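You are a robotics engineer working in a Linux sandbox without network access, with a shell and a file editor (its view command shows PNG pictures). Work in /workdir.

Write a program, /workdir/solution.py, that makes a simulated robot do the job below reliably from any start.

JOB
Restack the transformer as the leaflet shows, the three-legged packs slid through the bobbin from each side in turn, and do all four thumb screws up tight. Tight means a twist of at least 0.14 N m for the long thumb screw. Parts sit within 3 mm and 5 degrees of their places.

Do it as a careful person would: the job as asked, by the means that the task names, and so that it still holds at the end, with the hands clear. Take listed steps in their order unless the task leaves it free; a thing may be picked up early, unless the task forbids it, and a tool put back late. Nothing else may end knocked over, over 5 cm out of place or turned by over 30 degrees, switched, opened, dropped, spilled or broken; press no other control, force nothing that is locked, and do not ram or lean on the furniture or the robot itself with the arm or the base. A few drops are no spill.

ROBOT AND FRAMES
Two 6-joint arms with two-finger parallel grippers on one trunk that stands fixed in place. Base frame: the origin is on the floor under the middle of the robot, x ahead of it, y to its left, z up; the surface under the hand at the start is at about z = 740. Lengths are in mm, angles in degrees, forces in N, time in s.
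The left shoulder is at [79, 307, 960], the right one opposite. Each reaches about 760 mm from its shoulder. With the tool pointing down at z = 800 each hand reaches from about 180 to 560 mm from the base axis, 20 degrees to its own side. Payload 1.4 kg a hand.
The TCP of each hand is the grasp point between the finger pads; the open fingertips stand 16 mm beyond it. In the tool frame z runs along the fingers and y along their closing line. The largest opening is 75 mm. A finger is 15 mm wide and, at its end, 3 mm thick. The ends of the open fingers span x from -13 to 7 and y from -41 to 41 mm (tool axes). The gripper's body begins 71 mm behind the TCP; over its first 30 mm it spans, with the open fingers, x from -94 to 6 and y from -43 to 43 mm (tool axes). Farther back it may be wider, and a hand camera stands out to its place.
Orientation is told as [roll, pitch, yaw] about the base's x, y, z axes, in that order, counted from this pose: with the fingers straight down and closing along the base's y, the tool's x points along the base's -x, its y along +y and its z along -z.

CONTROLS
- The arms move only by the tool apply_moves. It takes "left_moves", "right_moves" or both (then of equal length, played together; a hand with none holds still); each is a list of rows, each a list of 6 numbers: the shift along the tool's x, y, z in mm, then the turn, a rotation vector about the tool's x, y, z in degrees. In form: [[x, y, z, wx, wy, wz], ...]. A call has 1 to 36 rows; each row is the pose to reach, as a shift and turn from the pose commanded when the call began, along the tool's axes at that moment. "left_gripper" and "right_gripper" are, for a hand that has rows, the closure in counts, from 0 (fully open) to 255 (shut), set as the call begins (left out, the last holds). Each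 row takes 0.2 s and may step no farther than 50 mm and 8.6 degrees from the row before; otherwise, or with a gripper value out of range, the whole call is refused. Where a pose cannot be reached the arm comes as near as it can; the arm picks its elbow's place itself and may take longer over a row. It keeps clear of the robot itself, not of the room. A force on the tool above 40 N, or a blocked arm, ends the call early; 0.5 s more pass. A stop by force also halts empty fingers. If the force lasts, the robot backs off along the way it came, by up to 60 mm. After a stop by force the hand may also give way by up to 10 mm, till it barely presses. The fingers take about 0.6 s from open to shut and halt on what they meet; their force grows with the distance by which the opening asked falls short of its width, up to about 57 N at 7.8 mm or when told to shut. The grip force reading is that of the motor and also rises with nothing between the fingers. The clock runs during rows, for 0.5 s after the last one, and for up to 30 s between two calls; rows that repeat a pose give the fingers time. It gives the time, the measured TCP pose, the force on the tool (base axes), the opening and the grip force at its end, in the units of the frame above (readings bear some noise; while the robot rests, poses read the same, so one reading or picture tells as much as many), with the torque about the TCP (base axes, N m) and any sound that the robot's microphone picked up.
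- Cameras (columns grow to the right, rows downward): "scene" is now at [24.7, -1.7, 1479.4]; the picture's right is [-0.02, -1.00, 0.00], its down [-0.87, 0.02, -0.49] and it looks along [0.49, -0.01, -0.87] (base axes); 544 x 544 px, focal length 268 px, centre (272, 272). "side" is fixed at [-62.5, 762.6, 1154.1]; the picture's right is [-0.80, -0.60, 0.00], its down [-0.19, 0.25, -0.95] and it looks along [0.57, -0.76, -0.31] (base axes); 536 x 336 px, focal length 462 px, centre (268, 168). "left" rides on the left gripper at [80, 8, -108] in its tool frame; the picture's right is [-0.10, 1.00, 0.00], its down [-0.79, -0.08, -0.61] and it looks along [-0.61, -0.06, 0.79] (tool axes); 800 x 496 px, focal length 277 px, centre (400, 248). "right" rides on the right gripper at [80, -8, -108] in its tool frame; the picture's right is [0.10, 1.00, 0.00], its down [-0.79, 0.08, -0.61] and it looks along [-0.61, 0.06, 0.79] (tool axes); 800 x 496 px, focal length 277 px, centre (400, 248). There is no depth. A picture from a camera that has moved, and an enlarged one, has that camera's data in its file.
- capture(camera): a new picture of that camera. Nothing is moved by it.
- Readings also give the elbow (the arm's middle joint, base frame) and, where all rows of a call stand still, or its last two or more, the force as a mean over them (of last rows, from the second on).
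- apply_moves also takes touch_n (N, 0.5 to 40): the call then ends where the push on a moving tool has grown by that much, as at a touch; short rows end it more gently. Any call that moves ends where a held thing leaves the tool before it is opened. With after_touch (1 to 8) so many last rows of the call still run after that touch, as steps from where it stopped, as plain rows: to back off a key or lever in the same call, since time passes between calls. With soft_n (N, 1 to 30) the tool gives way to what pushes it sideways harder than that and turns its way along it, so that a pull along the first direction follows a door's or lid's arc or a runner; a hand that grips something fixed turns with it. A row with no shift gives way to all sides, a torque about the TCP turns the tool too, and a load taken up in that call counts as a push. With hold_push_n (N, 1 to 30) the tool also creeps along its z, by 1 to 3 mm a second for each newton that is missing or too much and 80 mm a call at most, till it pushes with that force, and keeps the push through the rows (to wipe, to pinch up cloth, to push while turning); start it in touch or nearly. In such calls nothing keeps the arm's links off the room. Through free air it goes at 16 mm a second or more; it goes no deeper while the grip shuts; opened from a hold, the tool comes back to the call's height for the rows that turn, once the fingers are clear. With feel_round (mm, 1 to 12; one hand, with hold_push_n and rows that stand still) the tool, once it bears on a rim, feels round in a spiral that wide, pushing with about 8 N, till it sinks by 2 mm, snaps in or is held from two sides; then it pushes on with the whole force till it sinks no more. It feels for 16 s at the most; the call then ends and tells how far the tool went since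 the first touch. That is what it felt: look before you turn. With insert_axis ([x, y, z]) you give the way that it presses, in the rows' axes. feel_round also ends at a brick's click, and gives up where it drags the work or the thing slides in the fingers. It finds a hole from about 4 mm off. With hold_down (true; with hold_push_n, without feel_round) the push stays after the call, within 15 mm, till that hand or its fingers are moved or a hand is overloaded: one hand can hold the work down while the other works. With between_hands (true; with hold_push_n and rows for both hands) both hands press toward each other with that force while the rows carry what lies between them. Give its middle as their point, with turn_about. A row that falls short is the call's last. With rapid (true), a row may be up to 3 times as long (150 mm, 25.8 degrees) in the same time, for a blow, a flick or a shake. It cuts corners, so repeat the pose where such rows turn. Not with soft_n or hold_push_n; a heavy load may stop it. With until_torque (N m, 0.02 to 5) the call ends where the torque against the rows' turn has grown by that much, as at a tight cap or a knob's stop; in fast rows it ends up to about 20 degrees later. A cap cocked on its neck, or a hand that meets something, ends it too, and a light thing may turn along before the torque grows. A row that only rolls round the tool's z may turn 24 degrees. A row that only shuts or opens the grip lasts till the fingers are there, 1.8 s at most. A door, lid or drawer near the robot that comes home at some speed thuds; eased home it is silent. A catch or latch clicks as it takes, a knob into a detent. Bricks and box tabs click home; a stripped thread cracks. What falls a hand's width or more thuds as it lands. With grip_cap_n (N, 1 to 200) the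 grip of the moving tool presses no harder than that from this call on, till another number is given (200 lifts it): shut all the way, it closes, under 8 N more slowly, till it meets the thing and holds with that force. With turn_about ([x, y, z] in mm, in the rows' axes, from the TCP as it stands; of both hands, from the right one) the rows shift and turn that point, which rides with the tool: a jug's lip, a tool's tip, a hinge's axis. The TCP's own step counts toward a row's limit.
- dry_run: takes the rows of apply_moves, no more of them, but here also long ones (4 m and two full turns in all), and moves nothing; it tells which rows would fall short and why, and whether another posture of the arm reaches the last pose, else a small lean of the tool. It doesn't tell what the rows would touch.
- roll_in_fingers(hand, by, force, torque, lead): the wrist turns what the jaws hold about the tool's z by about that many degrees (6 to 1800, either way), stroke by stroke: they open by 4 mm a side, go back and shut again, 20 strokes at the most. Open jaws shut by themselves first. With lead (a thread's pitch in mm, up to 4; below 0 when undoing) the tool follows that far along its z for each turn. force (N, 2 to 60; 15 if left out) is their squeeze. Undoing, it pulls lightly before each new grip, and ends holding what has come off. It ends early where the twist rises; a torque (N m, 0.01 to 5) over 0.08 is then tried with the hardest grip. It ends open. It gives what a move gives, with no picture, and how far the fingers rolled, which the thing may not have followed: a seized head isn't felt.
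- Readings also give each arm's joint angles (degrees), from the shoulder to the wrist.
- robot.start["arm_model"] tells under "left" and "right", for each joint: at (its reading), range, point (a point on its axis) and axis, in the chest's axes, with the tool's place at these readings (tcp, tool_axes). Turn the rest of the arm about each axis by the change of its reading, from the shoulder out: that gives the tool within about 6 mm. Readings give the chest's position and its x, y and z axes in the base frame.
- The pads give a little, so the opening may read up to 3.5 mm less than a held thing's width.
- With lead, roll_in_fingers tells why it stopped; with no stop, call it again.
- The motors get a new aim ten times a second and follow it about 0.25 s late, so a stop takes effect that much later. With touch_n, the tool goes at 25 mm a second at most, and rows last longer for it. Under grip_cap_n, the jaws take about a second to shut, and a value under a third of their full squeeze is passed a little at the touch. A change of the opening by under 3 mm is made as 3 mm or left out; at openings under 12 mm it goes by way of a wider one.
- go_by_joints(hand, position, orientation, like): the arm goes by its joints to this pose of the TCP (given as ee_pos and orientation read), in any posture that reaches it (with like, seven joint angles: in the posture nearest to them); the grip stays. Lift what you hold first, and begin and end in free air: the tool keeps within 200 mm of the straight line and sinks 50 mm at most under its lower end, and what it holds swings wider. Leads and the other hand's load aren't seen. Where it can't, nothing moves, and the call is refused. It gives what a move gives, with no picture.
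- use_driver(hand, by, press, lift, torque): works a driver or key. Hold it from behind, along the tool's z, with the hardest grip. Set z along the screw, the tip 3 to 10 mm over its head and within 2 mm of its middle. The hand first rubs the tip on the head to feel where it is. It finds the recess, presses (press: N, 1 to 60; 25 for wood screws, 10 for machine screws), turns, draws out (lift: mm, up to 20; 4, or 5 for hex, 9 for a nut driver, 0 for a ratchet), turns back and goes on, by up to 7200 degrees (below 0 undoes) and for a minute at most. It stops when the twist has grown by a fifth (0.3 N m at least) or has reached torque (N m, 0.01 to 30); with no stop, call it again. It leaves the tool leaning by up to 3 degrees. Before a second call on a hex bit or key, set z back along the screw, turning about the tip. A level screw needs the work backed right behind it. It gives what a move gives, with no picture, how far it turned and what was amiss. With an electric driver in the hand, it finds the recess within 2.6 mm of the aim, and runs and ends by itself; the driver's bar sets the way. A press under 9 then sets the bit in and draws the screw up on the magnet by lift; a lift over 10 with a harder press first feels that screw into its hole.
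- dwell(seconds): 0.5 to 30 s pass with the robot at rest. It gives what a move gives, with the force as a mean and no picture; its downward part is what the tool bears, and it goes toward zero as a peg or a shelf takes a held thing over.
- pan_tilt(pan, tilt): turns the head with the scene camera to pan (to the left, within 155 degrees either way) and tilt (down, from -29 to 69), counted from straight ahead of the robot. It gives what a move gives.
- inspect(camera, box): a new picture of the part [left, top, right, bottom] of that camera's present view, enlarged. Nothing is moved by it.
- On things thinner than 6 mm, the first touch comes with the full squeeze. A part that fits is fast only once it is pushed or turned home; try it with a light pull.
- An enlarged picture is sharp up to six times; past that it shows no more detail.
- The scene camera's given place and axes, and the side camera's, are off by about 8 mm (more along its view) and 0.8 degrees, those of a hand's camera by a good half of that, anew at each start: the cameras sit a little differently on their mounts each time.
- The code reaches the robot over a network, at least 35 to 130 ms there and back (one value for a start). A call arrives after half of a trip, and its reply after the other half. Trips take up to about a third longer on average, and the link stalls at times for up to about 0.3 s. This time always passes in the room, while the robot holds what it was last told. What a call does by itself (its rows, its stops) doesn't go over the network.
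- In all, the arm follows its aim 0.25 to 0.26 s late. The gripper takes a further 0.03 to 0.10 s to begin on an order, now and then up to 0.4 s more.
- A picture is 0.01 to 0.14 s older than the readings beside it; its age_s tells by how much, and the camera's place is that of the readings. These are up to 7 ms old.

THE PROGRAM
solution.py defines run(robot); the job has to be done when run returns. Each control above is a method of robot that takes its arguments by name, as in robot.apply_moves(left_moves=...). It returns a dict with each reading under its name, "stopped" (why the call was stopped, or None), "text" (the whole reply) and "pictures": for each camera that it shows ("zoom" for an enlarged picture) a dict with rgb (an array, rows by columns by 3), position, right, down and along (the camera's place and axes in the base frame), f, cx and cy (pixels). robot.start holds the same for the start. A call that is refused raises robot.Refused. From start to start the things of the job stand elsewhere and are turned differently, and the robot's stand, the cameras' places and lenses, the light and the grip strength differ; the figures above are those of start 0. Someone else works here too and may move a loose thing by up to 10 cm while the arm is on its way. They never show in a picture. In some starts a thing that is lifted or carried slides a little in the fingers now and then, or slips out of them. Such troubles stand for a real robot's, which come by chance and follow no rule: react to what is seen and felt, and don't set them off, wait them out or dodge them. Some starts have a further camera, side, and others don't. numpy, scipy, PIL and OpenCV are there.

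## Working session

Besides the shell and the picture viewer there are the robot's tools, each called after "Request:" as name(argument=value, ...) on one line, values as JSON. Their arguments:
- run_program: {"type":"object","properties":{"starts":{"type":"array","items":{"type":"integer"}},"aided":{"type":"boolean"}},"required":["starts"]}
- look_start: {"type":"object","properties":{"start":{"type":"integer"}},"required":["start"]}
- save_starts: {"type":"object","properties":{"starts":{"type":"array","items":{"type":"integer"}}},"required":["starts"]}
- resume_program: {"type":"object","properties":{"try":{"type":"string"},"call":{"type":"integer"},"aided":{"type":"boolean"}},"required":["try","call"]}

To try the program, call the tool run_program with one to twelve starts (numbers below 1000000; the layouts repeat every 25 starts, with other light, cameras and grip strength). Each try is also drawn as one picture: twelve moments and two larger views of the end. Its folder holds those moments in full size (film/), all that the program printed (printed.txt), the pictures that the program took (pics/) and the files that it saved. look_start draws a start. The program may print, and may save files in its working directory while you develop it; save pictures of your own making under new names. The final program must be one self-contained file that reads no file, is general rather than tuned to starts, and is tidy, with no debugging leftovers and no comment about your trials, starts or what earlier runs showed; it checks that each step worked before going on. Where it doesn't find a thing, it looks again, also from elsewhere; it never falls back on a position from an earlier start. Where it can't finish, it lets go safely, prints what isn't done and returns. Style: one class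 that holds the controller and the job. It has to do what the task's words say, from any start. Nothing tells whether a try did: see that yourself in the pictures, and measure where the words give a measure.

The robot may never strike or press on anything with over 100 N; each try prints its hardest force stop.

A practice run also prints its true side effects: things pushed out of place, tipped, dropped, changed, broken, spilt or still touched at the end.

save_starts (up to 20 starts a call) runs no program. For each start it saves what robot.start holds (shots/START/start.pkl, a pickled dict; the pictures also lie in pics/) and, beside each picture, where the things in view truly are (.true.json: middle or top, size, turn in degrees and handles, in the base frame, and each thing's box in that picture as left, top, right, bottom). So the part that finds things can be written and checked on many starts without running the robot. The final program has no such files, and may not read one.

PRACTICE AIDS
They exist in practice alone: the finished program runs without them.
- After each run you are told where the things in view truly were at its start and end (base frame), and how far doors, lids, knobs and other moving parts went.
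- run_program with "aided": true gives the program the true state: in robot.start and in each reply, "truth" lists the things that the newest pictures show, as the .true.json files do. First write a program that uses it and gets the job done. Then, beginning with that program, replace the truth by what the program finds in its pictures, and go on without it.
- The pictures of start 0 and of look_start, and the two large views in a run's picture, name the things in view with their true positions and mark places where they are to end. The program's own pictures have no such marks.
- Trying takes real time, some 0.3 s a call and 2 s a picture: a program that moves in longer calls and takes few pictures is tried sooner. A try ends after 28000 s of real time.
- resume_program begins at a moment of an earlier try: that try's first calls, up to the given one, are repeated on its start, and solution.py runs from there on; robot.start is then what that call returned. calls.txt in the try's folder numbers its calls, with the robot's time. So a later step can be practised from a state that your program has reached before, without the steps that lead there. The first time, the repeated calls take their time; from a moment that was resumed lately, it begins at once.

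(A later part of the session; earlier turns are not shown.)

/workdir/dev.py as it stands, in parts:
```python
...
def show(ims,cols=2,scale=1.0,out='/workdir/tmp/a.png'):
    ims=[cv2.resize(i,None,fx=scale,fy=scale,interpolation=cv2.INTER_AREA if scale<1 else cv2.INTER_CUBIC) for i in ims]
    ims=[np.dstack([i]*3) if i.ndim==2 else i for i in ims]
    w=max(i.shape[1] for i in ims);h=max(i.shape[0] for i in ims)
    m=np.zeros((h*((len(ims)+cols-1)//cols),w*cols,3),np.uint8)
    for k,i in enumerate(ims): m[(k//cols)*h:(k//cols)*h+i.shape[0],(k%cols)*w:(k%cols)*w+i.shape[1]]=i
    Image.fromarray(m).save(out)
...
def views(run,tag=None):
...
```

```bash
cd /workdir && cat src/vis.py src/parts.py
```

```text
# ---------------------------------------------------------------- shapes
def move(T, points):
    return np.asarray(points, float) @ T[:3, :3].T + T[:3, 3]


def rect(x0, x1, y0, y1):
    return [(x0, y0), (x1, y0), (x1, y1), (x0, y1)]


def circle(x, y, r, n=12):
    a = np.arange(n) * 2 * np.pi / n
    return np.c_[x + r * np.cos(a), y + r * np.sin(a)]


def solid(points, grow=-0.2):
    """Convex body round the points, as corners and at most 24 planes."""
    planes = np.unique(np.round(ConvexHull(points).equations, 5), axis=0)
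    planes[:, 3] -= grow
    return np.asarray(points, float), np.resize(planes, (24, 4))


def block(outline, z0, z1, grow=-0.2):
    return solid([(x, y, z) for x, y in outline for z in (z0, z1)], grow)


def moved_solids(T, solids):
    return [(move(T, corners), planes @ inv(T)) for corners, planes in solids]


def line(a, b, n1, n2, weight=1.0, gap=2.0):
    """Samples along an edge: point, direction, the two faces' normals, weight."""
    a, b = np.array(a, float), np.array(b, float)
    n = max(int(np.linalg.norm(b - a) / gap), 1)
    points = a + (b - a) * ((np.arange(n) + 0.5) / n)[:, None]
    return np.c_[points, np.tile(np.r_[unit(b - a), n1, n2, weight], (n, 1))]


def prism(outline, z0, z1, top=1.0, bottom=0.5, upright=0.5, gap=2.0):
    """Edge samples of an upright prism; a clockwise outline makes a hole."""
    P = np.array(outline, float)
    normals = [np.r_[unit([b[1] - a[1], a[0] - b[0]]), 0] for a, b in zip(P, np.roll(P, -1, 0))]
    rows = []
    for i, (a, b) in enumerate(zip(P, np.roll(P, -1, 0))):
        rows += [line([*a, z1], [*b, z1], normals[i], (0, 0, 1), top, gap),
                 line([*a, z0], [*b, z0], normals[i], (0, 0, -1), bottom, gap),
                 line([*a, z0], [*a, z1], normals[i], normals[i - 1], upright, gap)]
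    rows = np.vstack(rows)
    return rows[rows[:, 12] > 0]


def ring(x, y, z, r, up=1.0, weight=1.0, n=12):
    """Edge samples of a bore's mouth in a level face."""
    P = circle(0, 0, 1, n)
    face = np.tile([0, 0, up], (n, 1))
    return np.c_[P * r + [x, y], np.full(n, z), -P[:, 1], P[:, 0], np.zeros(n), face, face, np.full(n, weight)]


def moved_edges(T, E):
    R = T[:3, :3].T
    return np.c_[move(T, E[:, :3]), E[:, 3:6] @ R, E[:, 6:9] @ R, E[:, 9:12] @ R, E[:, 12]]


def shape(edges, solids, rounds=(), colour=None):
    return {"edges": np.vstack(edges), "solids": list(solids), "rounds": list(rounds), "colour": colour}


def hidden(points, eye, solids):
    """Which points lie behind one of the solids, seen from the eye."""
    if not len(solids) or not len(points):
        return np.zeros(len(points), bool)
    planes = np.concatenate([s[1] for s in solids])
    a = (points @ planes[:, :3].T + planes[:, 3]).reshape(len(points), -1, 24)
    b = (planes[:, :3] @ eye + planes[:, 3]).reshape(1, -1, 24) - a
    t = -a / np.where(np.abs(b) < 1e-9, 1e-9, b)
    enter = np.where(b < 0, t, 0).max(2)
    leave = np.where(b >= 0, t, 1).min(2)
    return (enter < leave).any(1)


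def seen_edges(model, T, view, others=()):
    """The model's edge samples that the view should show, in the model's frame."""
    eye = move(inv(T), view["T"][:3, 3])
    E = [model["edges"]]
    for r, z0, z1, weight in model["rounds"]:
        far = max(np.hypot(eye[0], eye[1]), r + 1)
        for sign in (1, -1):
            a = np.arctan2(eye[1], eye[0]) + sign * np.arccos(r / far)
            x, y = r * np.cos(a), r * np.sin(a)
            E.append(line([x, y, z0], [x, y, z1], unit(eye), unit(eye), weight, 1.2))
    E = np.vstack(E)
    ray = eye - E[:, :3]
    ray /= np.linalg.norm(ray, axis=1)[:, None]
    E = E[np.maximum((ray * E[:, 6:9]).sum(1), (ray * E[:, 9:12]).sum(1)) > 0.08]
    uv, depth = project(view, move(T, E[:, :3]))
    h, w = view["rgb"].shape[:2]
    E = E[(depth > 20) & (uv[:, 0] > 3) & (uv[:, 0] < w - 4) & (uv[:, 1] > 3) & (uv[:, 1] < h - 4)]
    return E[~hidden(E[:, :3], eye, model["solids"] + moved_solids(inv(T), list(others) + view["cover"]))]


# ---------------------------------------------------------------- pictures
def camera_pose(picture):
    U, _, V = np.linalg.svd(np.array([picture["right"], picture["down"], picture["along"]], float).T)
    return pose(U @ V, picture["position"])


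def make_view(picture, T, cover=()):
    """A picture with its camera's pose and the solids that stand in its way."""
    return {"rgb": np.ascontiguousarray(picture["rgb"][:, :, :3]), "f": picture["f"], "T": T, "cover": list(cover),
            "c": np.array([picture["cx"], picture["cy"]]) - 0.5, "cache": {}}


def project(view, points):
    P = move(inv(view["T"]), points)
    return view["c"] + view["f"] * P[..., :2] / np.maximum(P[..., 2:], 1e-3), P[..., 2]


def ray_of(view, uv):
    uv = np.asarray(uv, float)
    return np.concatenate([(uv - view["c"]) / view["f"], np.ones_like(uv[..., :1])], -1) @ view["T"][:3, :3].T


def on_level(view, uv, z):
    ray, eye = ray_of(view, uv), view["T"][:3, 3]
    return eye + ray * (z - eye[2]) / ray[..., 2:]


def slopes(image, blur):
    """Colour gradients, relative to the brightness round about."""
    image = cv2.GaussianBlur(image.astype(np.float32), (0, 0), blur)
    level = cv2.GaussianBlur(image.mean(2), (0, 0), 4 * blur)[:, :, None] + 25
    return [cv2.Sobel(image, cv2.CV_32F, dx, 1 - dx) * (blur / 8) / level for dx in (1, 0)]


def sample(image, uv):
    uv = uv.astype(np.float32)
    return cv2.remap(image, uv[..., 0], uv[..., 1], cv2.INTER_LINEAR, borderMode=cv2.BORDER_REPLICATE)


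def strength(g):
    return g / (g + 0.04)


def edge_geometry(view, T, E):
    P = move(T, E[:, :3])
    uv, depth = project(view, P)
    along = project(view, P + 0.1 * E[:, 3:6] @ T[:3, :3].T)[0] - uv
    along /= np.linalg.norm(along, axis=1)[:, None] + 1e-9
    return P, uv, np.c_[-along[:, 1], along[:, 0]], depth


def edge_offsets(view, uv, normal, reach):
    """For each sample, how far along its normal the picture's edge lies (px), and how strong it is."""
    if "slopes" not in view["cache"]:
        view["cache"]["slopes"] = slopes(view["rgb"], 1.0)
    gx, gy = view["cache"]["slopes"]
    steps = np.arange(-int(reach) - 2, int(reach) + 3)
    at = uv[:, None] + steps[None, :, None] * normal[:, None]
    along = (normal[:, ::-1] * [1, -1])[:, None]
    across = sum(sample(gx, at + k * along) * normal[:, 0, None, None] + sample(gy, at + k * along) * normal[:, 1, None, None]
                 for k in (-1.5, 0, 1.5)) / 3
    g = np.linalg.norm(across, axis=2)
    peak = (g[:, 1:-1] >= g[:, :-2]) & (g[:, 1:-1] > g[:, 2:])
    merit = peak * strength(g[:, 1:-1]) * np.exp(-0.5 * (steps[1:-1] / (0.7 * reach + 0.5)) ** 2)
    k, i = merit.argmax(1) + 1, np.arange(len(uv))
    a, b, c = g[i, k - 1], g[i, k], g[i, k + 1]
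    offset = steps[k] + np.clip(0.5 * (a - c) / np.minimum(a - 2 * b + c, -1e-6), -0.5, 0.5)
    return offset, np.where(peak.any(1), np.clip((b - 0.006) / (b + 0.02), 0, 1), 0)


def twist(T, T0):
    """Shift (mm) and turn (degrees) from T0 to T, in the outer axes."""
    return np.r_[T[:3, 3] - T0[:3, 3], rotvec(T[:3, :3] @ T0[:3, :3].T)]


def twisted(T, d):
    return pose(from_rotvec(d[3:]) @ T[:3, :3], T[:3, 3] + d[:3])


def refine(model, T, views, spread, prior=None, others=(), reaches=(1.6, 1.0, 0.6, 0.4, 0.3)):
    """Fits the model's pose to the pictures' edges; spread is the prior's 6 deviations or its information matrix."""
    prior = T if prior is None else prior
    spread = np.asarray(spread, float)
    known = spread if spread.ndim == 2 else np.diag(1 / spread ** 2)
    info, match, count = known, 0.0, 0
    for step, reach in enumerate(reaches):
        if step in (0, 2):
            visible = [seen_edges(model, T, view, others) for view in views]
        rows = []
        for view, E in zip(views, visible):
            if not len(E):
                continue
            P, uv, normal, depth = edge_geometry(view, T, E)
            scale = view["f"] / depth
            span = max(reach * np.median(scale), 1.5)
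            offset, firm = edge_offsets(view, uv, normal, span)
            lateral = np.c_[normal, -((uv - view["c"]) * normal).sum(1) / view["f"]] @ view["T"][:3, :3].T
            J = np.c_[lateral, np.radians(np.cross(P - T[:3, 3], lateral))]
            rows.append(np.c_[J, offset / scale, firm, E[:, 12], np.maximum(0.4 * reach, 0.6 / scale)])
        if not rows:
            break
        rows = np.vstack(rows)
        J, miss, firm, weight, soft = rows[:, :6], rows[:, 6], rows[:, 7], rows[:, 8], rows[:, 9]
        d = np.zeros(6)
        for _ in range(4):
            near = 1 / (1 + ((miss - J @ d) / soft) ** 2) ** 2
            w = near * firm * weight / (2.5 * soft) ** 2
            info = known + J.T @ (J * w[:, None])
            d = np.linalg.solve(info, J.T @ (w * miss) - known @ twist(T, prior))
        T = twisted(T, d)
        match, count = float((np.sqrt(near) * firm * weight).sum() / weight.sum()), len(rows)
    return {"T": T, "match": match, "count": count, "info": info}


def coarse_maps(view, scale):
    """The picture shrunk, as edge strengths in eight directions."""
    key = ("coarse", scale)
    if key not in view["cache"]:
        small = cv2.resize(view["rgb"], None, fx=scale, fy=scale, interpolation=cv2.INTER_AREA)
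        gx, gy = slopes(small, 0.7)
        maps = []
        for a in np.arange(8) * np.pi / 8:
            across = np.linalg.norm(gx * np.float32(np.cos(a)) + gy * np.float32(np.sin(a)), axis=2)
            along = np.linalg.norm(gy * np.float32(np.cos(a)) - gx * np.float32(np.sin(a)), axis=2)
            maps.append(cv2.GaussianBlur(strength(np.maximum(across - 0.8 * along, 0)), (0, 0), 0.7))
        view["cache"][key] = maps
    return view["cache"][key]


def shifted_sum(maps, which, uv, weight, radius):
    """Weighted sum of map values at the points, for every shift within the radius."""
    h, w = maps[0].shape
    total = np.zeros((2 * radius + 1, 2 * radius + 1), np.float32)
    for k, (u, v), gain in zip(which, np.round(uv).astype(int).tolist(), weight.tolist()):
        u0, u1, v0, v1 = max(u - radius, 0), min(u + radius + 1, w), max(v - radius, 0), min(v + radius + 1, h)
        if u1 > u0 and v1 > v0:
            total[v0 - v + radius:v1 - v + radius, u0 - u + radius:u1 - u + radius] += gain * maps[k][v0:v1, u0:u1]
    return total


def outline_mask(view, solids, scale=1.0):
    h, w = view["rgb"].shape[:2]
    mask = np.zeros((int(round(h * scale)), int(round(w * scale))), np.uint8)
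    for corners, _ in solids:
        uv, depth = project(view, corners)
        if depth.min() > 5:
            cv2.fillConvexPoly(mask, cv2.convexHull(np.round(((uv + 0.5) * scale - 0.5) * 8).astype(np.int32)), 1, shift=3)
    return mask


def search(model, guesses, view, radius, level=False, others=(), grain=0.6, keep=3):
    """Slides each guessed pose over the picture, by up to radius mm; gives the best (score, pose) pairs."""
    per_mm = view["f"] / max(project(view, guesses[0][:3, 3])[1], 40)
    scale = float(min(1.0, 2 ** (np.round(2 * np.log2(1 / (grain * per_mm))) / 2)))
    maps, r = coarse_maps(view, scale), int(radius * per_mm * scale) + 1
    grid = np.arange(-r, r + 1) / r
    cost = 0.04 * (grid[:, None] ** 2 + grid[None, :] ** 2)
    found = []
    for T in guesses:
        E = seen_edges(model, T, view, others)
        if len(E) < 12:
            continue
        E = E[::len(E) // 260 + 1]
        _, uv, normal, _ = edge_geometry(view, T, E)
        which = np.round(np.arctan2(normal[:, 1], normal[:, 0]) * 8 / np.pi).astype(int) % 8
        score = shifted_sum(maps, which, (uv + 0.5) * scale - 0.5, E[:, 12] / (E[:, 12].sum() + 10), r) - cost
        if model["colour"]:
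            score = score + 0.4 * colour_score(model, T, view, others, scale, r)
        for _ in range(2):
            v, u = np.unravel_index(score.argmax(), score.shape)
            centre, depth = project(view, T[:3, 3])
            at = centre + np.array([u - r, v - r]) / scale
            p = on_level(view, at, T[2, 3]) if level else view["T"][:3, 3] + ray_of(view, at) * depth
            found.append((float(score[v, u]), pose(T[:3, :3], p)))
            score[max(v - 3, 0):v + 4, max(u - 3, 0):u + 5] = -1
    return sorted(found, key=lambda item: -item[0])[:keep]


# ---------------------------------------------------------------- the parts (mm; origin of the work: top middle of the brass frame)
BOARD_Z, TABLE_Z = -22.0, -34.0
HOLE_X, HOLE_Y = 27.5, 22.0


def foot_shape():
    edges = [prism(rect(-33, 33, -27.45, 27.45), -11.1, 0), prism(rect(-22.1, 22.1, -16.8, 16.8)[::-1], -11.1, 0, upright=0),
             prism(rect(-49.8, 49.8, -69.8, 69.8), -21.4, -11.2, 0.4, 0.2, 0, 4)]
    edges += [ring(sx * HOLE_X, sy * HOLE_Y, 0, 2.25) for sx in (1, -1) for sy in (1, -1)]
    walls = [rect(-33, -22.1, -27.45, 27.45), rect(22.1, 33, -27.45, 27.45), rect(-33, 33, 16.8, 27.45), rect(-33, 33, -27.45, -16.8)]
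    return shape(edges, [block(w, -11.1, 0) for w in walls] + [block(rect(-49.8, 49.8, -69.8, 69.8), -22, -11.2)])


FOOT = foot_shape()
```

```bash
cd /workdir && cat src/job0.py src/devtail.py exp/d3.py dev.py tr.py
```

```text
class Restacker:
    """The controller of the two arms and the job of restacking the transformer."""

    def __init__(self, robot):
        self.robot, self.reply = robot, robot.start
        self.command = {h: read_pose(self.reply, h) for h in SIDE}
        self.in_step = {h: False for h in SIDE}
        self.mounts = {h: inv(self.command[h]) @ camera_pose(robot.start["pictures"][h]) for h in SIDE}
        self.lenses = {h: {k: robot.start["pictures"][h][k] for k in ("f", "cx", "cy", "rgb")} for h in SIDE}
        self.foot_guess = pose(None, [460, 30, 774])
        self.errors = np.zeros(38)
        self.sightings = {h: [] for h in SIDE}
        self.finger_fits = {}
        self.fix = {h: np.eye(4) for h in SIDE}
        self.slack = {h: np.zeros(6) for h in SIDE}

    # ------------------------------------------------------------ where the hands truly are
    def own_errors(self, hand, errors=None):
        """Joint offsets (6), the camera mount's error (6) and the sag of the joints that bear weight (4)."""
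        errors = self.errors if errors is None else errors
        return errors[6:22] if hand == "left" else errors[22:38]

    def foot_pose(self, errors=None):
        return twisted(self.foot_guess, (self.errors if errors is None else errors)[:6])

    def mount(self, hand, errors=None):
        return twisted(self.mounts[hand], self.own_errors(hand, errors)[6:12])

    def joint_errors(self, hand, q, errors=None):
        own, a = self.own_errors(hand, errors), np.radians(q)
        forearm, wrist = a[..., 1] + a[..., 2] - 0.24, a[..., 1] + a[..., 2] + a[..., 3]
        load = np.stack([np.sin(a[..., 1]) - 0.7, np.sin(forearm) - 0.9, np.sin(wrist), np.cos(a[..., 4])], -1)
        offsets = np.zeros(np.shape(q)) + own[:6]
        offsets[..., 1:5] += own[12:16] * load
        return offsets

    def modelled(self, hand, q, errors=None):
        """The tool's pose in the work's frame at these joint readings."""
        return inv(self.foot_pose(errors)) @ forward(hand, q + self.joint_errors(hand, q, errors))

    def joints(self, hand):
        return inverse(hand, read_pose(self.reply, hand))

    def tool_pose(self, hand):
        return self.fix[hand] @ self.modelled(hand, self.joints(hand))

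    def joints_for(self, hand, T):
        q = inverse(hand, self.foot_pose() @ T)
        return q - self.joint_errors(hand, q)

    def reserve(self, hand, T):
        """Degrees left to the nearest joint limit at this pose."""
        q = self.joints_for(hand, T)
        return float(min((q - LIMITS[:, 0]).min(), (LIMITS[:, 1] - q).min()))

    def calibrate(self):
        """Solves for the arms' and cameras' errors from all sightings of the foot and of the fingers."""
        def misses(errors):
            out = [errors / ERROR_SPREAD]
            for hand, seen in self.sightings.items():
                if seen:
                    T = self.modelled(hand, np.array([s["q"] for s in seen]), errors) @ self.mount(hand, errors)
                    T = T @ np.array([s["foot"] for s in seen])
                    out.append(np.einsum("nij,nj->ni", np.array([s["weight"] for s in seen]), np.c_[T[:, :3, 3], rotvec(T)]).ravel())
                if hand in self.finger_fits:
                    tool_in_camera, weight = self.finger_fits[hand]
                    out.append(weight @ twist(self.mount(hand, errors) @ tool_in_camera, np.eye(4)))
            return np.concatenate(out)

        for step in range(4):
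            r = misses(self.errors)
            J = np.array([misses(self.errors + 1e-3 * e) - r for e in np.eye(38)]).T / 1e-3
            w = np.ones(len(r)) if step == 0 else 1 / np.sqrt(1 + (r / 2) ** 2)
            w[:38] = 1
            self.errors = self.errors - np.linalg.solve(J.T @ (J * w[:, None]), J.T @ (w * r))
        self.fix = {h: np.eye(4) for h in SIDE}

    def play(self, hand):
        """Covariance of the foot's seen pose that the play of the joints causes."""
        q = self.joints(hand)
        T = self.modelled(hand, q + np.vstack([np.zeros(6), np.diag(JOINT_PLAY)]))
        T = T[1:] @ inv(T[0])
        J = np.c_[T[:, :3, 3], rotvec(T)]
        return J.T @ J + np.diag([0.15, 0.15, 0.15, 0.05, 0.05, 0.05]) ** 2

    def add_sighting(self, hand, view, fit):
        spread = np.linalg.inv(fit["info"]) + self.play(hand)
        self.sightings[hand].append({"q": self.joints(hand), "foot": inv(view["T"]) @ fit["T"],
                                     "weight": np.linalg.cholesky(np.linalg.inv(spread)).T})
        self.calibrate()

    # ------------------------------------------------------------ motion
    def send(self, hand, commands, **options):
        """Plays commanded poses as rows; tells whether all of them were played."""
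        for i in range(0, len(commands), 36):
            back = inv(self.command[hand])
            rows = [[float(v) for v in np.r_[(back @ T)[:3, 3], rotvec(back @ T)]] for T in commands[i:i + 36]]
            self.reply = self.robot.apply_moves(**{hand + "_moves": rows}, **options)
            self.command[hand] = commands[i:i + 36][-1]
            if self.reply["stopped"] or "out of reach" in self.reply["text"]:
                self.command[hand], self.in_step[hand] = read_pose(self.reply, hand), False
                self.slack[hand] = np.zeros(6)
                return False
        return True

    def aim(self, hand, T):
        """The command that brings the tool to a pose."""
        return twisted(forward(hand, self.joints_for(hand, inv(self.fix[hand]) @ T)), self.slack[hand])

    def line_to(self, start, end, step, degrees=7.0):
        d = twist(end, start)
        n = int(max(np.linalg.norm(d[:3]) / step, np.linalg.norm(d[3:]) / degrees)) + 1
        return [between(start, end, k / n) for k in range(1, n + 1)]

    def glide(self, hand, *poses, step=20.0, rest=1, **options):
        """Moves the tool through the poses on straight lines."""
        commands = [self.command[hand]]
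        for T in poses:
            commands += self.line_to(commands[-1], self.aim(hand, T), step)
        return self.send(hand, commands[1:] + commands[-1:] * rest, **options)

    def resume_step(self, hand):
        """Gives the arm an absolute command, so that the commanded pose is known again."""
        if not self.in_step[hand]:
            T = read_pose(self.reply, hand)
            try:
                self.reply = self.robot.go_by_joints(hand=hand, position=self.reply[hand + "_ee_pos"],
                                                     orientation=self.reply[hand + "_orientation"])
            except self.robot.Refused:
                return
            self.command[hand], self.in_step[hand] = T, True

    def swing(self, hand, *joint_goals, **options):
        """Moves the joints evenly through the given readings."""
        commands, q = [], inverse(hand, self.command[hand])
        for goal in joint_goals:
            T = forward(hand, q + np.linspace(0, 1, 21)[:, None] * (goal - q))
            shift = np.linalg.norm(np.diff(T[:, :3, 3], axis=0), axis=1).max()
            angle = np.linalg.norm(rotvec(T[1:] @ np.linalg.inv(T[:-1])), axis=1).max()
            n = int(20 * max(shift / 46, angle / 8.2)) + 1
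            commands += list(forward(hand, q + np.linspace(0, 1, n + 1)[1:, None] * (goal - q)))
            q = goal
        return self.send(hand, commands + commands[-1:], **options)

    def settle(self, hand, T, within=0.5, weights=(1, 1, 1), degrees=0.7, tries=10):
        """Nudges the command till the tool rests at the pose; tells whether it does."""
        for attempt in range(tries + 1):
            miss = twist(T, self.tool_pose(hand))
            if np.linalg.norm(miss[:3] * weights) < within and np.linalg.norm(miss[3:]) < degrees:
                return True
            if attempt < tries:
                miss = np.r_[self.foot_pose()[:3, :3] @ miss[:3], self.foot_pose()[:3, :3] @ miss[3:]]
                self.slack[hand] = np.clip(self.slack[hand] + miss * np.repeat([0.6, 0.4], 3), -SLACK_LIMIT, SLACK_LIMIT)
                self.glide(hand, T, rest=0)
        return False

    def jaws(self, hand, opening, rows=3, **options):
        counts = int(round(np.clip(255 * (1 - opening / 75), 0, 255)))
        self.send(hand, [self.command[hand]] * rows, **{hand + "_gripper": counts}, **options)
        return self.reply[hand + "_opening"]

    # ------------------------------------------------------------ pictures
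    def picture(self, camera, points=None, margin=8.0, zoom=5.0):
        """A view of the camera, enlarged to hold the points (and margin mm round them)."""
        lens = self.lenses[camera]
        T = self.scene_pose if camera == "scene" else self.tool_pose(camera) @ self.mount(camera)
        h, w = lens["rgb"].shape[:2]
        box = [0, 0, w, h]
        if points is not None:
            uv, depth = project(make_view(lens, T), points)
            pad = margin * lens["f"] / max(depth.mean(), 50)
            low, high = np.clip(uv.min(0) - pad, 0, [w, h]), np.clip(uv.max(0) + pad, 0, [w, h])
            size = np.array([w, h]) * np.clip(((high - low) / [w, h]).max(), 1 / zoom, 1)
            corner = np.clip((low + high - size) / 2, 0, [w, h] - size)
            box = [int(v) for v in np.r_[corner, corner + size]]
        return make_view(self.robot.inspect(camera=camera, box=box)["pictures"]["zoom"], T, self.cover(camera))

    def cover(self, camera):
        return []


# ---- development only
import time, pickle
np.set_printoptions(precision=2, suppress=True, linewidth=200)
_LOG = open('log.txt', 'w')
_T0 = time.time()
def log(*a):
    print('[%4d]' % (time.time() - _T0), *a, file=_LOG, flush=True)
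def keep(job, view, tag, **extra):
    job.kept = getattr(job, 'kept', 0) + 1
    d = {k: v for k, v in view.items() if k != 'cache'}
    d['rgb'] = cv2.imencode('.png', view['rgb'])[1]
    d.update(extra, tag=tag, tools={h: job.tool_pose(h) for h in SIDE}, mounts={h: job.mount(h) for h in SIDE},
             reply={k: v for k, v in job.reply.items() if k not in ('pictures', 'text', 'arm_model')})
    with open('views.pkl', 'ab') as f:
        pickle.dump(d, f)
PLATE=np.array([(x,y,z) for x in(-50,50) for y in(-70,70) for z in(-20,0)],float)
def go(j,h,T,**kw):
    j.fix[h]=np.eye(4); j.slack[h]=np.zeros(6); j.resume_step(h); return j.swing(h,j.joints_for(h,T),**kw)
def sight(j,h,radius):
    v=j.picture(h,PLATE,radius)
    G=[twisted(np.eye(4),np.r_[-k*unit(v['T'][:3,3]),0,0,a]) for a in (-6,-3,0,3,6) for k in (-12,0,12)] if radius>10 else [np.eye(4)]
    f=max([refine(FOOT,T,[v],[20,20,20,5,5,5],np.eye(4),reaches=(3,2,1.5,1,.6,.4,.3)) for s,T in search(FOOT,G,v,radius,grain=1.0)],key=lambda f:f['match'])
    log(h,'sight',round(f['match'],2),twist(f['T'],np.eye(4))); keep(j,v,'cal',fit=f,hand=h)
    if f['match']>0.55: j.add_sighting(h,v,f)
def looker(j,h,X,el,az,dist,up=15):
    # tool pose whose camera sees X from elevation/azimuth, 'up' degrees above the picture's middle
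    R=tool(az,el-52-up)[:3,:3]; d=turn('z',az)@turn('y',el)@[1,0,0]
    return pose(R,np.array(X)-dist*d-R@j.mount(h)[:3,3])
def run(robot):
    try: log(open('/workdir/NOTES.md').read()[:20])
    except Exception as e: log('no workdir',e)
    j=Restacker(robot)
    th=robot.start['truth']
    b=[t for t in th if 'board' in t['name']]; f=[t for t in th if 'foot' in t['name']]
    F=np.array(f[0]['centre']) if f else np.array(b[0]['centre'])+[10,0,0]; F[2]=774
    j.foot_guess=pose(None,F)
    park={h:tool(s*20,0,0,np.array([250,s*520,1000])-F) for h,s in SIDE.items()}
    for h in SIDE: go(j,h,park[h])
    for h,s in SIDE.items():
        n=0
        for yaw,pitch,roll,p in ((-35,-15,0,(-30,20,120)),(-90,-20,0,(0,10,90)),(-130,0,-15,(-10,10,90)),(-60,-40,0,(0,0,80)),(-10,-35,20,(-10,0,90)),(40,-10,25,(-20,20,90)),(-50,5,0,(-40,30,90))):
            T=tool(s*yaw,pitch,s*roll,np.array(p)*[1,s,1])
            if j.reserve(h,T)<8: log('skip',j.joints_for(h,T)); continue
            go(j,h,T); sight(j,h,35 if n<2 else 10); n+=1
        log(j.errors)
        # own fingers over the bare board
        T=tool(-s*30,-15,0,(-90,s*60,110)); go(j,h,T)
        for o in (75,55,35,15,0):
            j.jaws(h,o,5); keep(j,j.picture(h,move(j.tool_pose(h),[(0,-45,20),(0,45,20),(-30,-50,-50),(-30,50,-50)])),'own',hand=h)
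        j.jaws(h,75)
        # parts
        for t in th:
            X=np.array(t['centre'])-F
            if X[1]*s<-30 or 'transformer' in t['name'] or ('pack' in t['name'] and X[0]>0): continue
            m=0
            for az,el in ((0,60),(-s*90,50),(s*60,45),(-s*45,28),(-s*130,70),(s*30,80)):
                T=looker(j,h,X,el,az,190,20)
                if j.reserve(h,T)<6 or T[2,3]<35 or m>=(2 if 'screw' in t['name'] else 4): continue
                go(j,h,shifted(j.tool_pose(h),[0,0,max(0,70-j.tool_pose(h)[2,3])])); go(j,h,T); m+=1
                keep(j,j.picture(h,X[None],42),'part '+t['name'],hand=h,truth=t,X=X)
        go(j,h,shifted(j.tool_pose(h),[0,0,60])); go(j,h,park[h])
    # the left fingers, seen by the right camera
    X=np.array([380,0,900])-F
    go(j,'right',looker(j,'right',X+[0,0,15],25,90,240,22))
    for yaw,pitch,roll,o in ((0,0,0,75),(0,0,25,75),(-45,0,0,75),(-90,-10,0,75),(-90,-10,0,0),(-90,-10,0,18),(-130,0,0,75)):
        T=tool(yaw,pitch,roll,X)
        if j.reserve('left',T)<4: log('skip',j.joints_for('left',T)); continue
        go(j,'left',T); j.jaws('left',o,4)
        keep(j,j.picture('right',move(j.tool_pose('left'),[(10,-45,18),(10,45,18),(-60,45,-75),(-60,-45,-75)]),5),'finger')
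import sys,pickle,os,time,glob
for _f in ('kin','vis','parts','arm'):
    if os.path.exists(f'/workdir/src/{_f}.py'): exec(compile(open(f'/workdir/src/{_f}.py').read(),_f,'exec'))
from PIL import Image
np.set_printoptions(precision=2,suppress=True,linewidth=200)
def load(run):
    D=pickle.load(open(f'/workdir/runs/{run}/data.pkl','rb'))
    for d in D: d['pic']['rgb']=cv2.imdecode(d['pic']['rgb'],1)
    return D
def show(ims,cols=2,scale=1.0,out='/workdir/tmp/a.png'):
    ims=[cv2.resize(i,None,fx=scale,fy=scale,interpolation=cv2.INTER_AREA if scale<1 else cv2.INTER_CUBIC) for i in ims]
    ims=[np.dstack([i]*3) if i.ndim==2 else i for i in ims]
    w=max(i.shape[1] for i in ims);h=max(i.shape[0] for i in ims)
    m=np.zeros((h*((len(ims)+cols-1)//cols),w*cols,3),np.uint8)
    for k,i in enumerate(ims): m[(k//cols)*h:(k//cols)*h+i.shape[0],(k%cols)*w:(k%cols)*w+i.shape[1]]=i
    Image.fromarray(m).save(out)
def draw(view,items,img=None,others=(),gain=1.0):
    img=(255*(view['rgb']/255.)**(1/gain)).astype(np.uint8) if img is None else img
    for k,(m,T) in enumerate(items):
        E=seen_edges(m,T,view,others)
        for u,v in project(view,move(T,E[:,:3]))[0]:
            cv2.circle(img,(int(u*16),int(v*16)),14,[(0,255,0),(255,0,255),(0,255,255),(255,0,0)][k%4],-1,cv2.LINE_AA,4)
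    return img
def ortho(view,T,x,y,res=10,grid=0):
    u,v=np.meshgrid(np.arange(x[0],x[1],1/res),np.arange(y[1],y[0],-1/res))
    img=sample(view['rgb'],project(view,move(T,np.dstack([u,v,0*u])))[0])
    if grid:
        for a in np.arange(np.ceil(x[0]/grid)*grid,x[1],grid):
            for b in np.arange(np.ceil(y[0]/grid)*grid,y[1],grid):
                cv2.circle(img,(int(round((a-x[0])*res)),int(round((y[1]-b)*res))),2 if a==0 or b==0 else 1,(0,255,0) if a%10==0 and b%10==0 else (255,0,255),-1)
    return img
def fit_shape(build,par,free,groups,spread,reaches=(1.2,0.8,0.5,0.3,0.3),others=()):
    """groups: list of [views,T]"""
    par=dict(par)
    for reach in reaches:
        M=build(**par); Ms=[build(**{**par,k:par[k]+1e-4}) for k in free]
        H=np.eye(len(free))*0.05; g=np.zeros(len(free)); ms=[]
        for G in groups:
            f=refine(M,G[1],G[0],spread,reaches=(reach,reach),others=others); G[1]=T=f['T']; ms.append(f['match'])
            Js=[];ys=[];ws=[]
            for v in G[0]:
                E=seen_edges(M,T,v,others); Es=[seen_edges(m,T,v,others) for m in Ms]
                if not len(E) or any(len(e)!=len(E) for e in Es): continue
                P,uv,n,depth=edge_geometry(v,T,E); sc=v['f']/depth
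                off,firm=edge_offsets(v,uv,n,max(reach*np.median(sc),1.5))
                lat=np.c_[n,-((uv-v['c'])*n).sum(1)/v['f']]@v['T'][:3,:3].T
                J=np.c_[lat,np.radians(np.cross(P-T[:3,3],lat)),np.array([np.clip(((move(T,e[:,:3])-P)*lat).sum(1)/1e-4,-3,3) for e in Es]).T]
                y=off/sc; Js.append(J);ys.append(y);ws.append(firm*E[:,12]/(1+(y/(0.5*reach))**2)**2)
            if not Js: continue
            J=np.vstack(Js);y=np.concatenate(ys);w=np.concatenate(ws)
            A=J.T@(J*w[:,None]);b=J.T@(w*y);A[:6,:6]+=np.diag(0.1/np.array(spread)**2)
            K=A[6:,:6]@np.linalg.inv(A[:6,:6]); H+=A[6:,6:]-K@A[:6,6:]; g+=b[6:]-K@b[:6]
        d=np.linalg.solve(H,g)
        for k,x in zip(free,d): par[k]+=x
    print({k:round(float(par[k]),2) for k in free},'match',np.round(np.mean(ms),3))
    return par
def views(run,tag=None):
    out=[]
    with open(f'/workdir/runs/{run}/views.pkl','rb') as f:
        while True:
            try: d=pickle.load(f)
            except EOFError: break
            d['n']=len(out); out.append(d)
    out=[d for d in out if tag is None or d['tag'].startswith(tag)]
    for d in out: d['rgb']=cv2.imdecode(d['rgb'],1); d['cache']={}
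    return out
import json,sys,glob
for s in sys.argv[1:]:
    th={}
    for f in glob.glob(f'shots/{s}/pics/*.true.json'):
        for t in json.load(open(f))['things']:
            th[(t['name'],tuple(t['centre']))]=t
    print('--',s)
    for k in sorted(th):
        t=th[k]; print('  ',t['name'][:12].ljust(12),t['centre'],t['size'],t['yaw'],t['tilt'],t['foot_top_z'], {a:b for a,b in t.items() if a not in('name','centre','size','yaw','tilt','foot_top_z','box')} or '')
```

```bash
cd /workdir && python3 -c "
from dev import *
for r in ('007_start4','007_start8'):
    V=views(r)
    print(r,len(V),[ (v['n'],v['tag'][:12]) for v in V if v['tag'] not in ('cal',)])
V=views('007_start4','own')
show([v['rgb'] for v in V[:6]],3,0.75)
"; cat runs/007_start4/log.txt | head -40; python3 tr.py 4
```

```text
007_start4 63 [(5, 'own'), (6, 'own'), (7, 'own'), (8, 'own'), (9, 'own'), (10, 'part wound b'), (11, 'part wound b'), (12, 'part wound b'), (13, 'part wound b'), (14, 'part straigh'), (15, 'part straigh'), (16, 'part straigh'), (17, 'part straigh'), (18, 'part three-l'), (19, 'part three-l'), (20, 'part three-l'), (21, 'part three-l'), (22, 'part clamp b'), (23, 'part clamp b'), (24, 'part clamp b'), (25, 'part clamp b'), (30, 'own'), (31, 'own'), (32, 'own'), (33, 'own'), (34, 'own'), (35, 'part wound b'), (36, 'part wound b'), (37, 'part wound b'), (38, 'part wound b'), (39, 'part three-l'), (40, 'part three-l'), (41, 'part three-l'), (42, 'part three-l'), (43, 'part straigh'), (44, 'part straigh'), (45, 'part straigh'), (46, 'part straigh'), (47, 'part clamp b'), (48, 'part clamp b'), (49, 'part clamp b'), (50, 'part clamp b'), (51, 'part long th'), (52, 'part long th'), (53, 'part long th'), (54, 'part long th'), (55, 'part long th'), (56, 'part long th'), (57, 'part long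 th'), (58, 'finger'), (59, 'finger'), (60, 'finger'), (61, 'finger'), (62, 'finger')]
007_start8 58 [(5, 'own'), (6, 'own'), (7, 'own'), (8, 'own'), (9, 'own'), (10, 'part wound b'), (11, 'part wound b'), (12, 'part wound b'), (13, 'part wound b'), (14, 'part straigh'), (15, 'part straigh'), (16, 'part straigh'), (17, 'part straigh'), (18, 'part three-l'), (19, 'part three-l'), (20, 'part three-l'), (21, 'part three-l'), (22, 'part clamp b'), (23, 'part clamp b'), (24, 'part clamp b'), (25, 'part clamp b'), (26, 'part long th'), (31, 'own'), (32, 'own'), (33, 'own'), (34, 'own'), (35, 'own'), (36, 'part three-l'), (37, 'part three-l'), (38, 'part three-l'), (39, 'part three-l'), (40, 'part straigh'), (41, 'part straigh'), (42, 'part straigh'), (43, 'part straigh'), (44, 'part clamp b'), (45, 'part clamp b'), (46, 'part clamp b'), (47, 'part clamp b'), (48, 'part long th'), (49, 'part long th'), (50, 'part long th'), (51, 'part long th'), (52, 'part long th'), (53, 'finger'), (54, 'finger'), (55, 'finger'), (56, 'finger'), (57, 'finger')]
[   0] # NOTES (deadline 06
[  17] left sight 0.72 [-3.18 -3.92 -6.5   0.4   0.95 -2.21]
[  23] left sight 0.77 [-2.54  3.77  0.58  0.39  0.31 -0.22]
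[  23] skip [-42.87  57.82  47.97  90.25  90.94  89.12]
[  28] left sight 0.68 [ 2.27 -2.75  0.41  0.03 -0.16  0.27]
[  35] left sight 0.72 [-1.16 -2.55  1.47  0.07  0.13 -0.05]
[  35] skip [-36.9   75.79  13.14 115.16  75.96 -80.22]
[  40] left sight 0.72 [-1.46  1.39 -0.4   0.01  0.21 -0.26]
[  40] [ 4.   -2.03  0.8  -0.05  0.05 -0.02 -0.01 -0.33  0.61 -1.49 -0.32 -1.84 -0.54  4.06 -5.34 -0.39 -0.15 -0.3   0.15 -0.06  0.53  0.03  0.    0.    0.    0.    0.    0.    0.    0.    0.    0.    0.
  0.    0.    0.    0.    0.  ]
[ 211] right sight 0.7 [ -4.91 -11.05  -6.74  -1.95   2.6   -0.72]
[ 216] right sight 0.7 [ 0.04 -1.69  1.   -0.74  0.44  0.2 ]
[ 216] skip [ 46.99  75.73  -2.88 125.06  88.65 -82.63]
[ 220] right sight 0.65 [ 0.89  2.48 -0.51  0.08  0.22 -0.29]
[ 226] right sight 0.72 [-1.43  3.17  1.51 -0.12  0.24  0.25]
[ 226] skip [ 41.45  76.93 -21.23 151.21 103.07  86.98]
[ 226] skip [43.84 62.27 37.47 88.38 90.95 -5.5 ]
[ 226] [ 8.94  3.48  0.36 -0.    0.09  0.68  0.92 -0.17  0.43 -1.49 -0.39 -1.63 -0.63  4.24 -5.28 -0.25 -0.14 -0.3   0.07 -0.08  0.57  0.01  0.47 -0.33  0.59 -3.43 -0.46 -0.86  1.56  0.29 -1.84  0.39 -0.33
 -0.07  0.57 -0.05  0.08 -0.18]
[ 463] skip [-45.3   73.14 -14.97 141.52  73.08 -46.23]
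[ 463] skip [-43.12  55.6   40.85  84.83  90.45   3.75]
-- 4
   clamp bracke [292.0, 403.0, 759.0] [15.0, 66.0, 14.0] -78.0 0 [752.0, 766.0] 
   clamp bracke [354.0, -379.0, 755.0] [15.0, 66.0, 14.0] 156.0 14 [740.0, 769.0] 
   long thumb s [266.0, -286.0, 758.0] [18.0, 18.0, 66.0] -179.0 83 [743.0, 773.0] 
   long thumb s [332.0, -257.0, 758.0] [18.0, 18.0, 66.0] 119.0 83 [743.0, 773.0] 
   long thumb s [378.0, -262.0, 758.0] [18.0, 18.0, 66.0] 7.0 83 [743.0, 773.0] 
   long thumb s [574.0, 40.0, 746.0] [18.0, 18.0, 66.0] -11.0 83 [729.0, 763.0] 
   straight cor [315.0, -225.0, 763.0] [11.0, 66.0, 8.0] -90.0 0 [759.0, 767.0] 
   straight cor [315.0, 285.0, 763.0] [11.0, 66.0, 8.0] -90.0 0 [759.0, 767.0] 
   straight cor [420.0, -225.0, 763.0] [11.0, 66.0, 8.0] -90.0 0 [759.0, 767.0] 
   straight cor [420.0, 285.0, 763.0] [11.0, 66.0, 8.0] -90.0 0 [759.0, 767.0] 
   three-legged [315.0, -135.0, 763.0] [44.0, 66.0, 8.0] -90.0 0 [759.0, 767.0] 
   three-legged [315.0, 196.0, 763.0] [44.0, 66.0, 8.0] 90.0 0 [759.0, 767.0] 
   three-legged [420.0, -135.0, 763.0] [44.0, 66.0, 8.0] -90.0 0 [759.0, 767.0] 
   three-legged [420.0, 196.0, 763.0] [44.0, 66.0, 8.0] 90.0 0 [759.0, 767.0] 
   transformer  [410.0, 30.0, 763.0] [140.0, 100.0, 22.0] -90.0 0 [752.0, 774.0] 
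   wound bobbin [310.0, 20.0, 779.0] [32.0, 43.0, 54.0] -50.0 0 [752.0, 805.0] 
```

View /workdir/tmp/a.png

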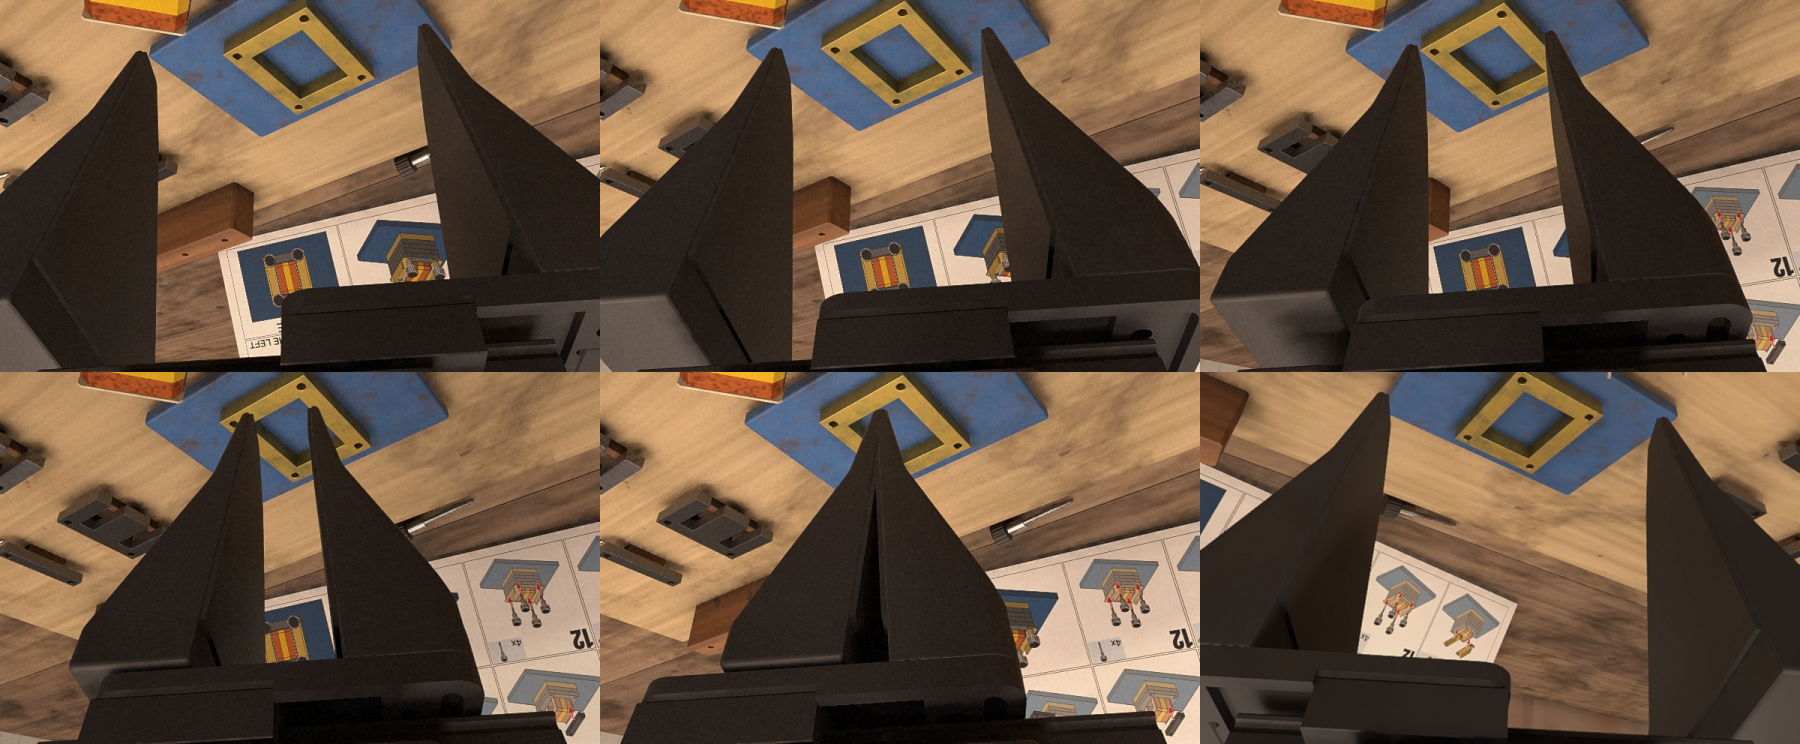

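View /workdir/start0/pics/000_scene.png

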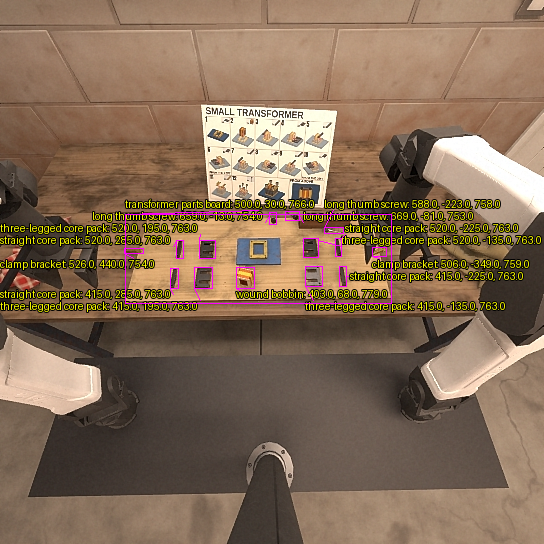

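```bash
cd /workdir && python3 -c "
from dev import *
V=views('007_start4')
g=lambda v:(255*(v['rgb']/255.)**(1/1.4)).astype(np.uint8)
show([g(V[i]) for i in (10,11,12,13,35,36,37,38,18,19,20,21)],3,0.8)
show([g(V[i]) for i in (22,23,24,25,47,48,49,50,51,52,53,54)],3,0.8,out='tmp/b.png')
"
```

```text
(no output)
```

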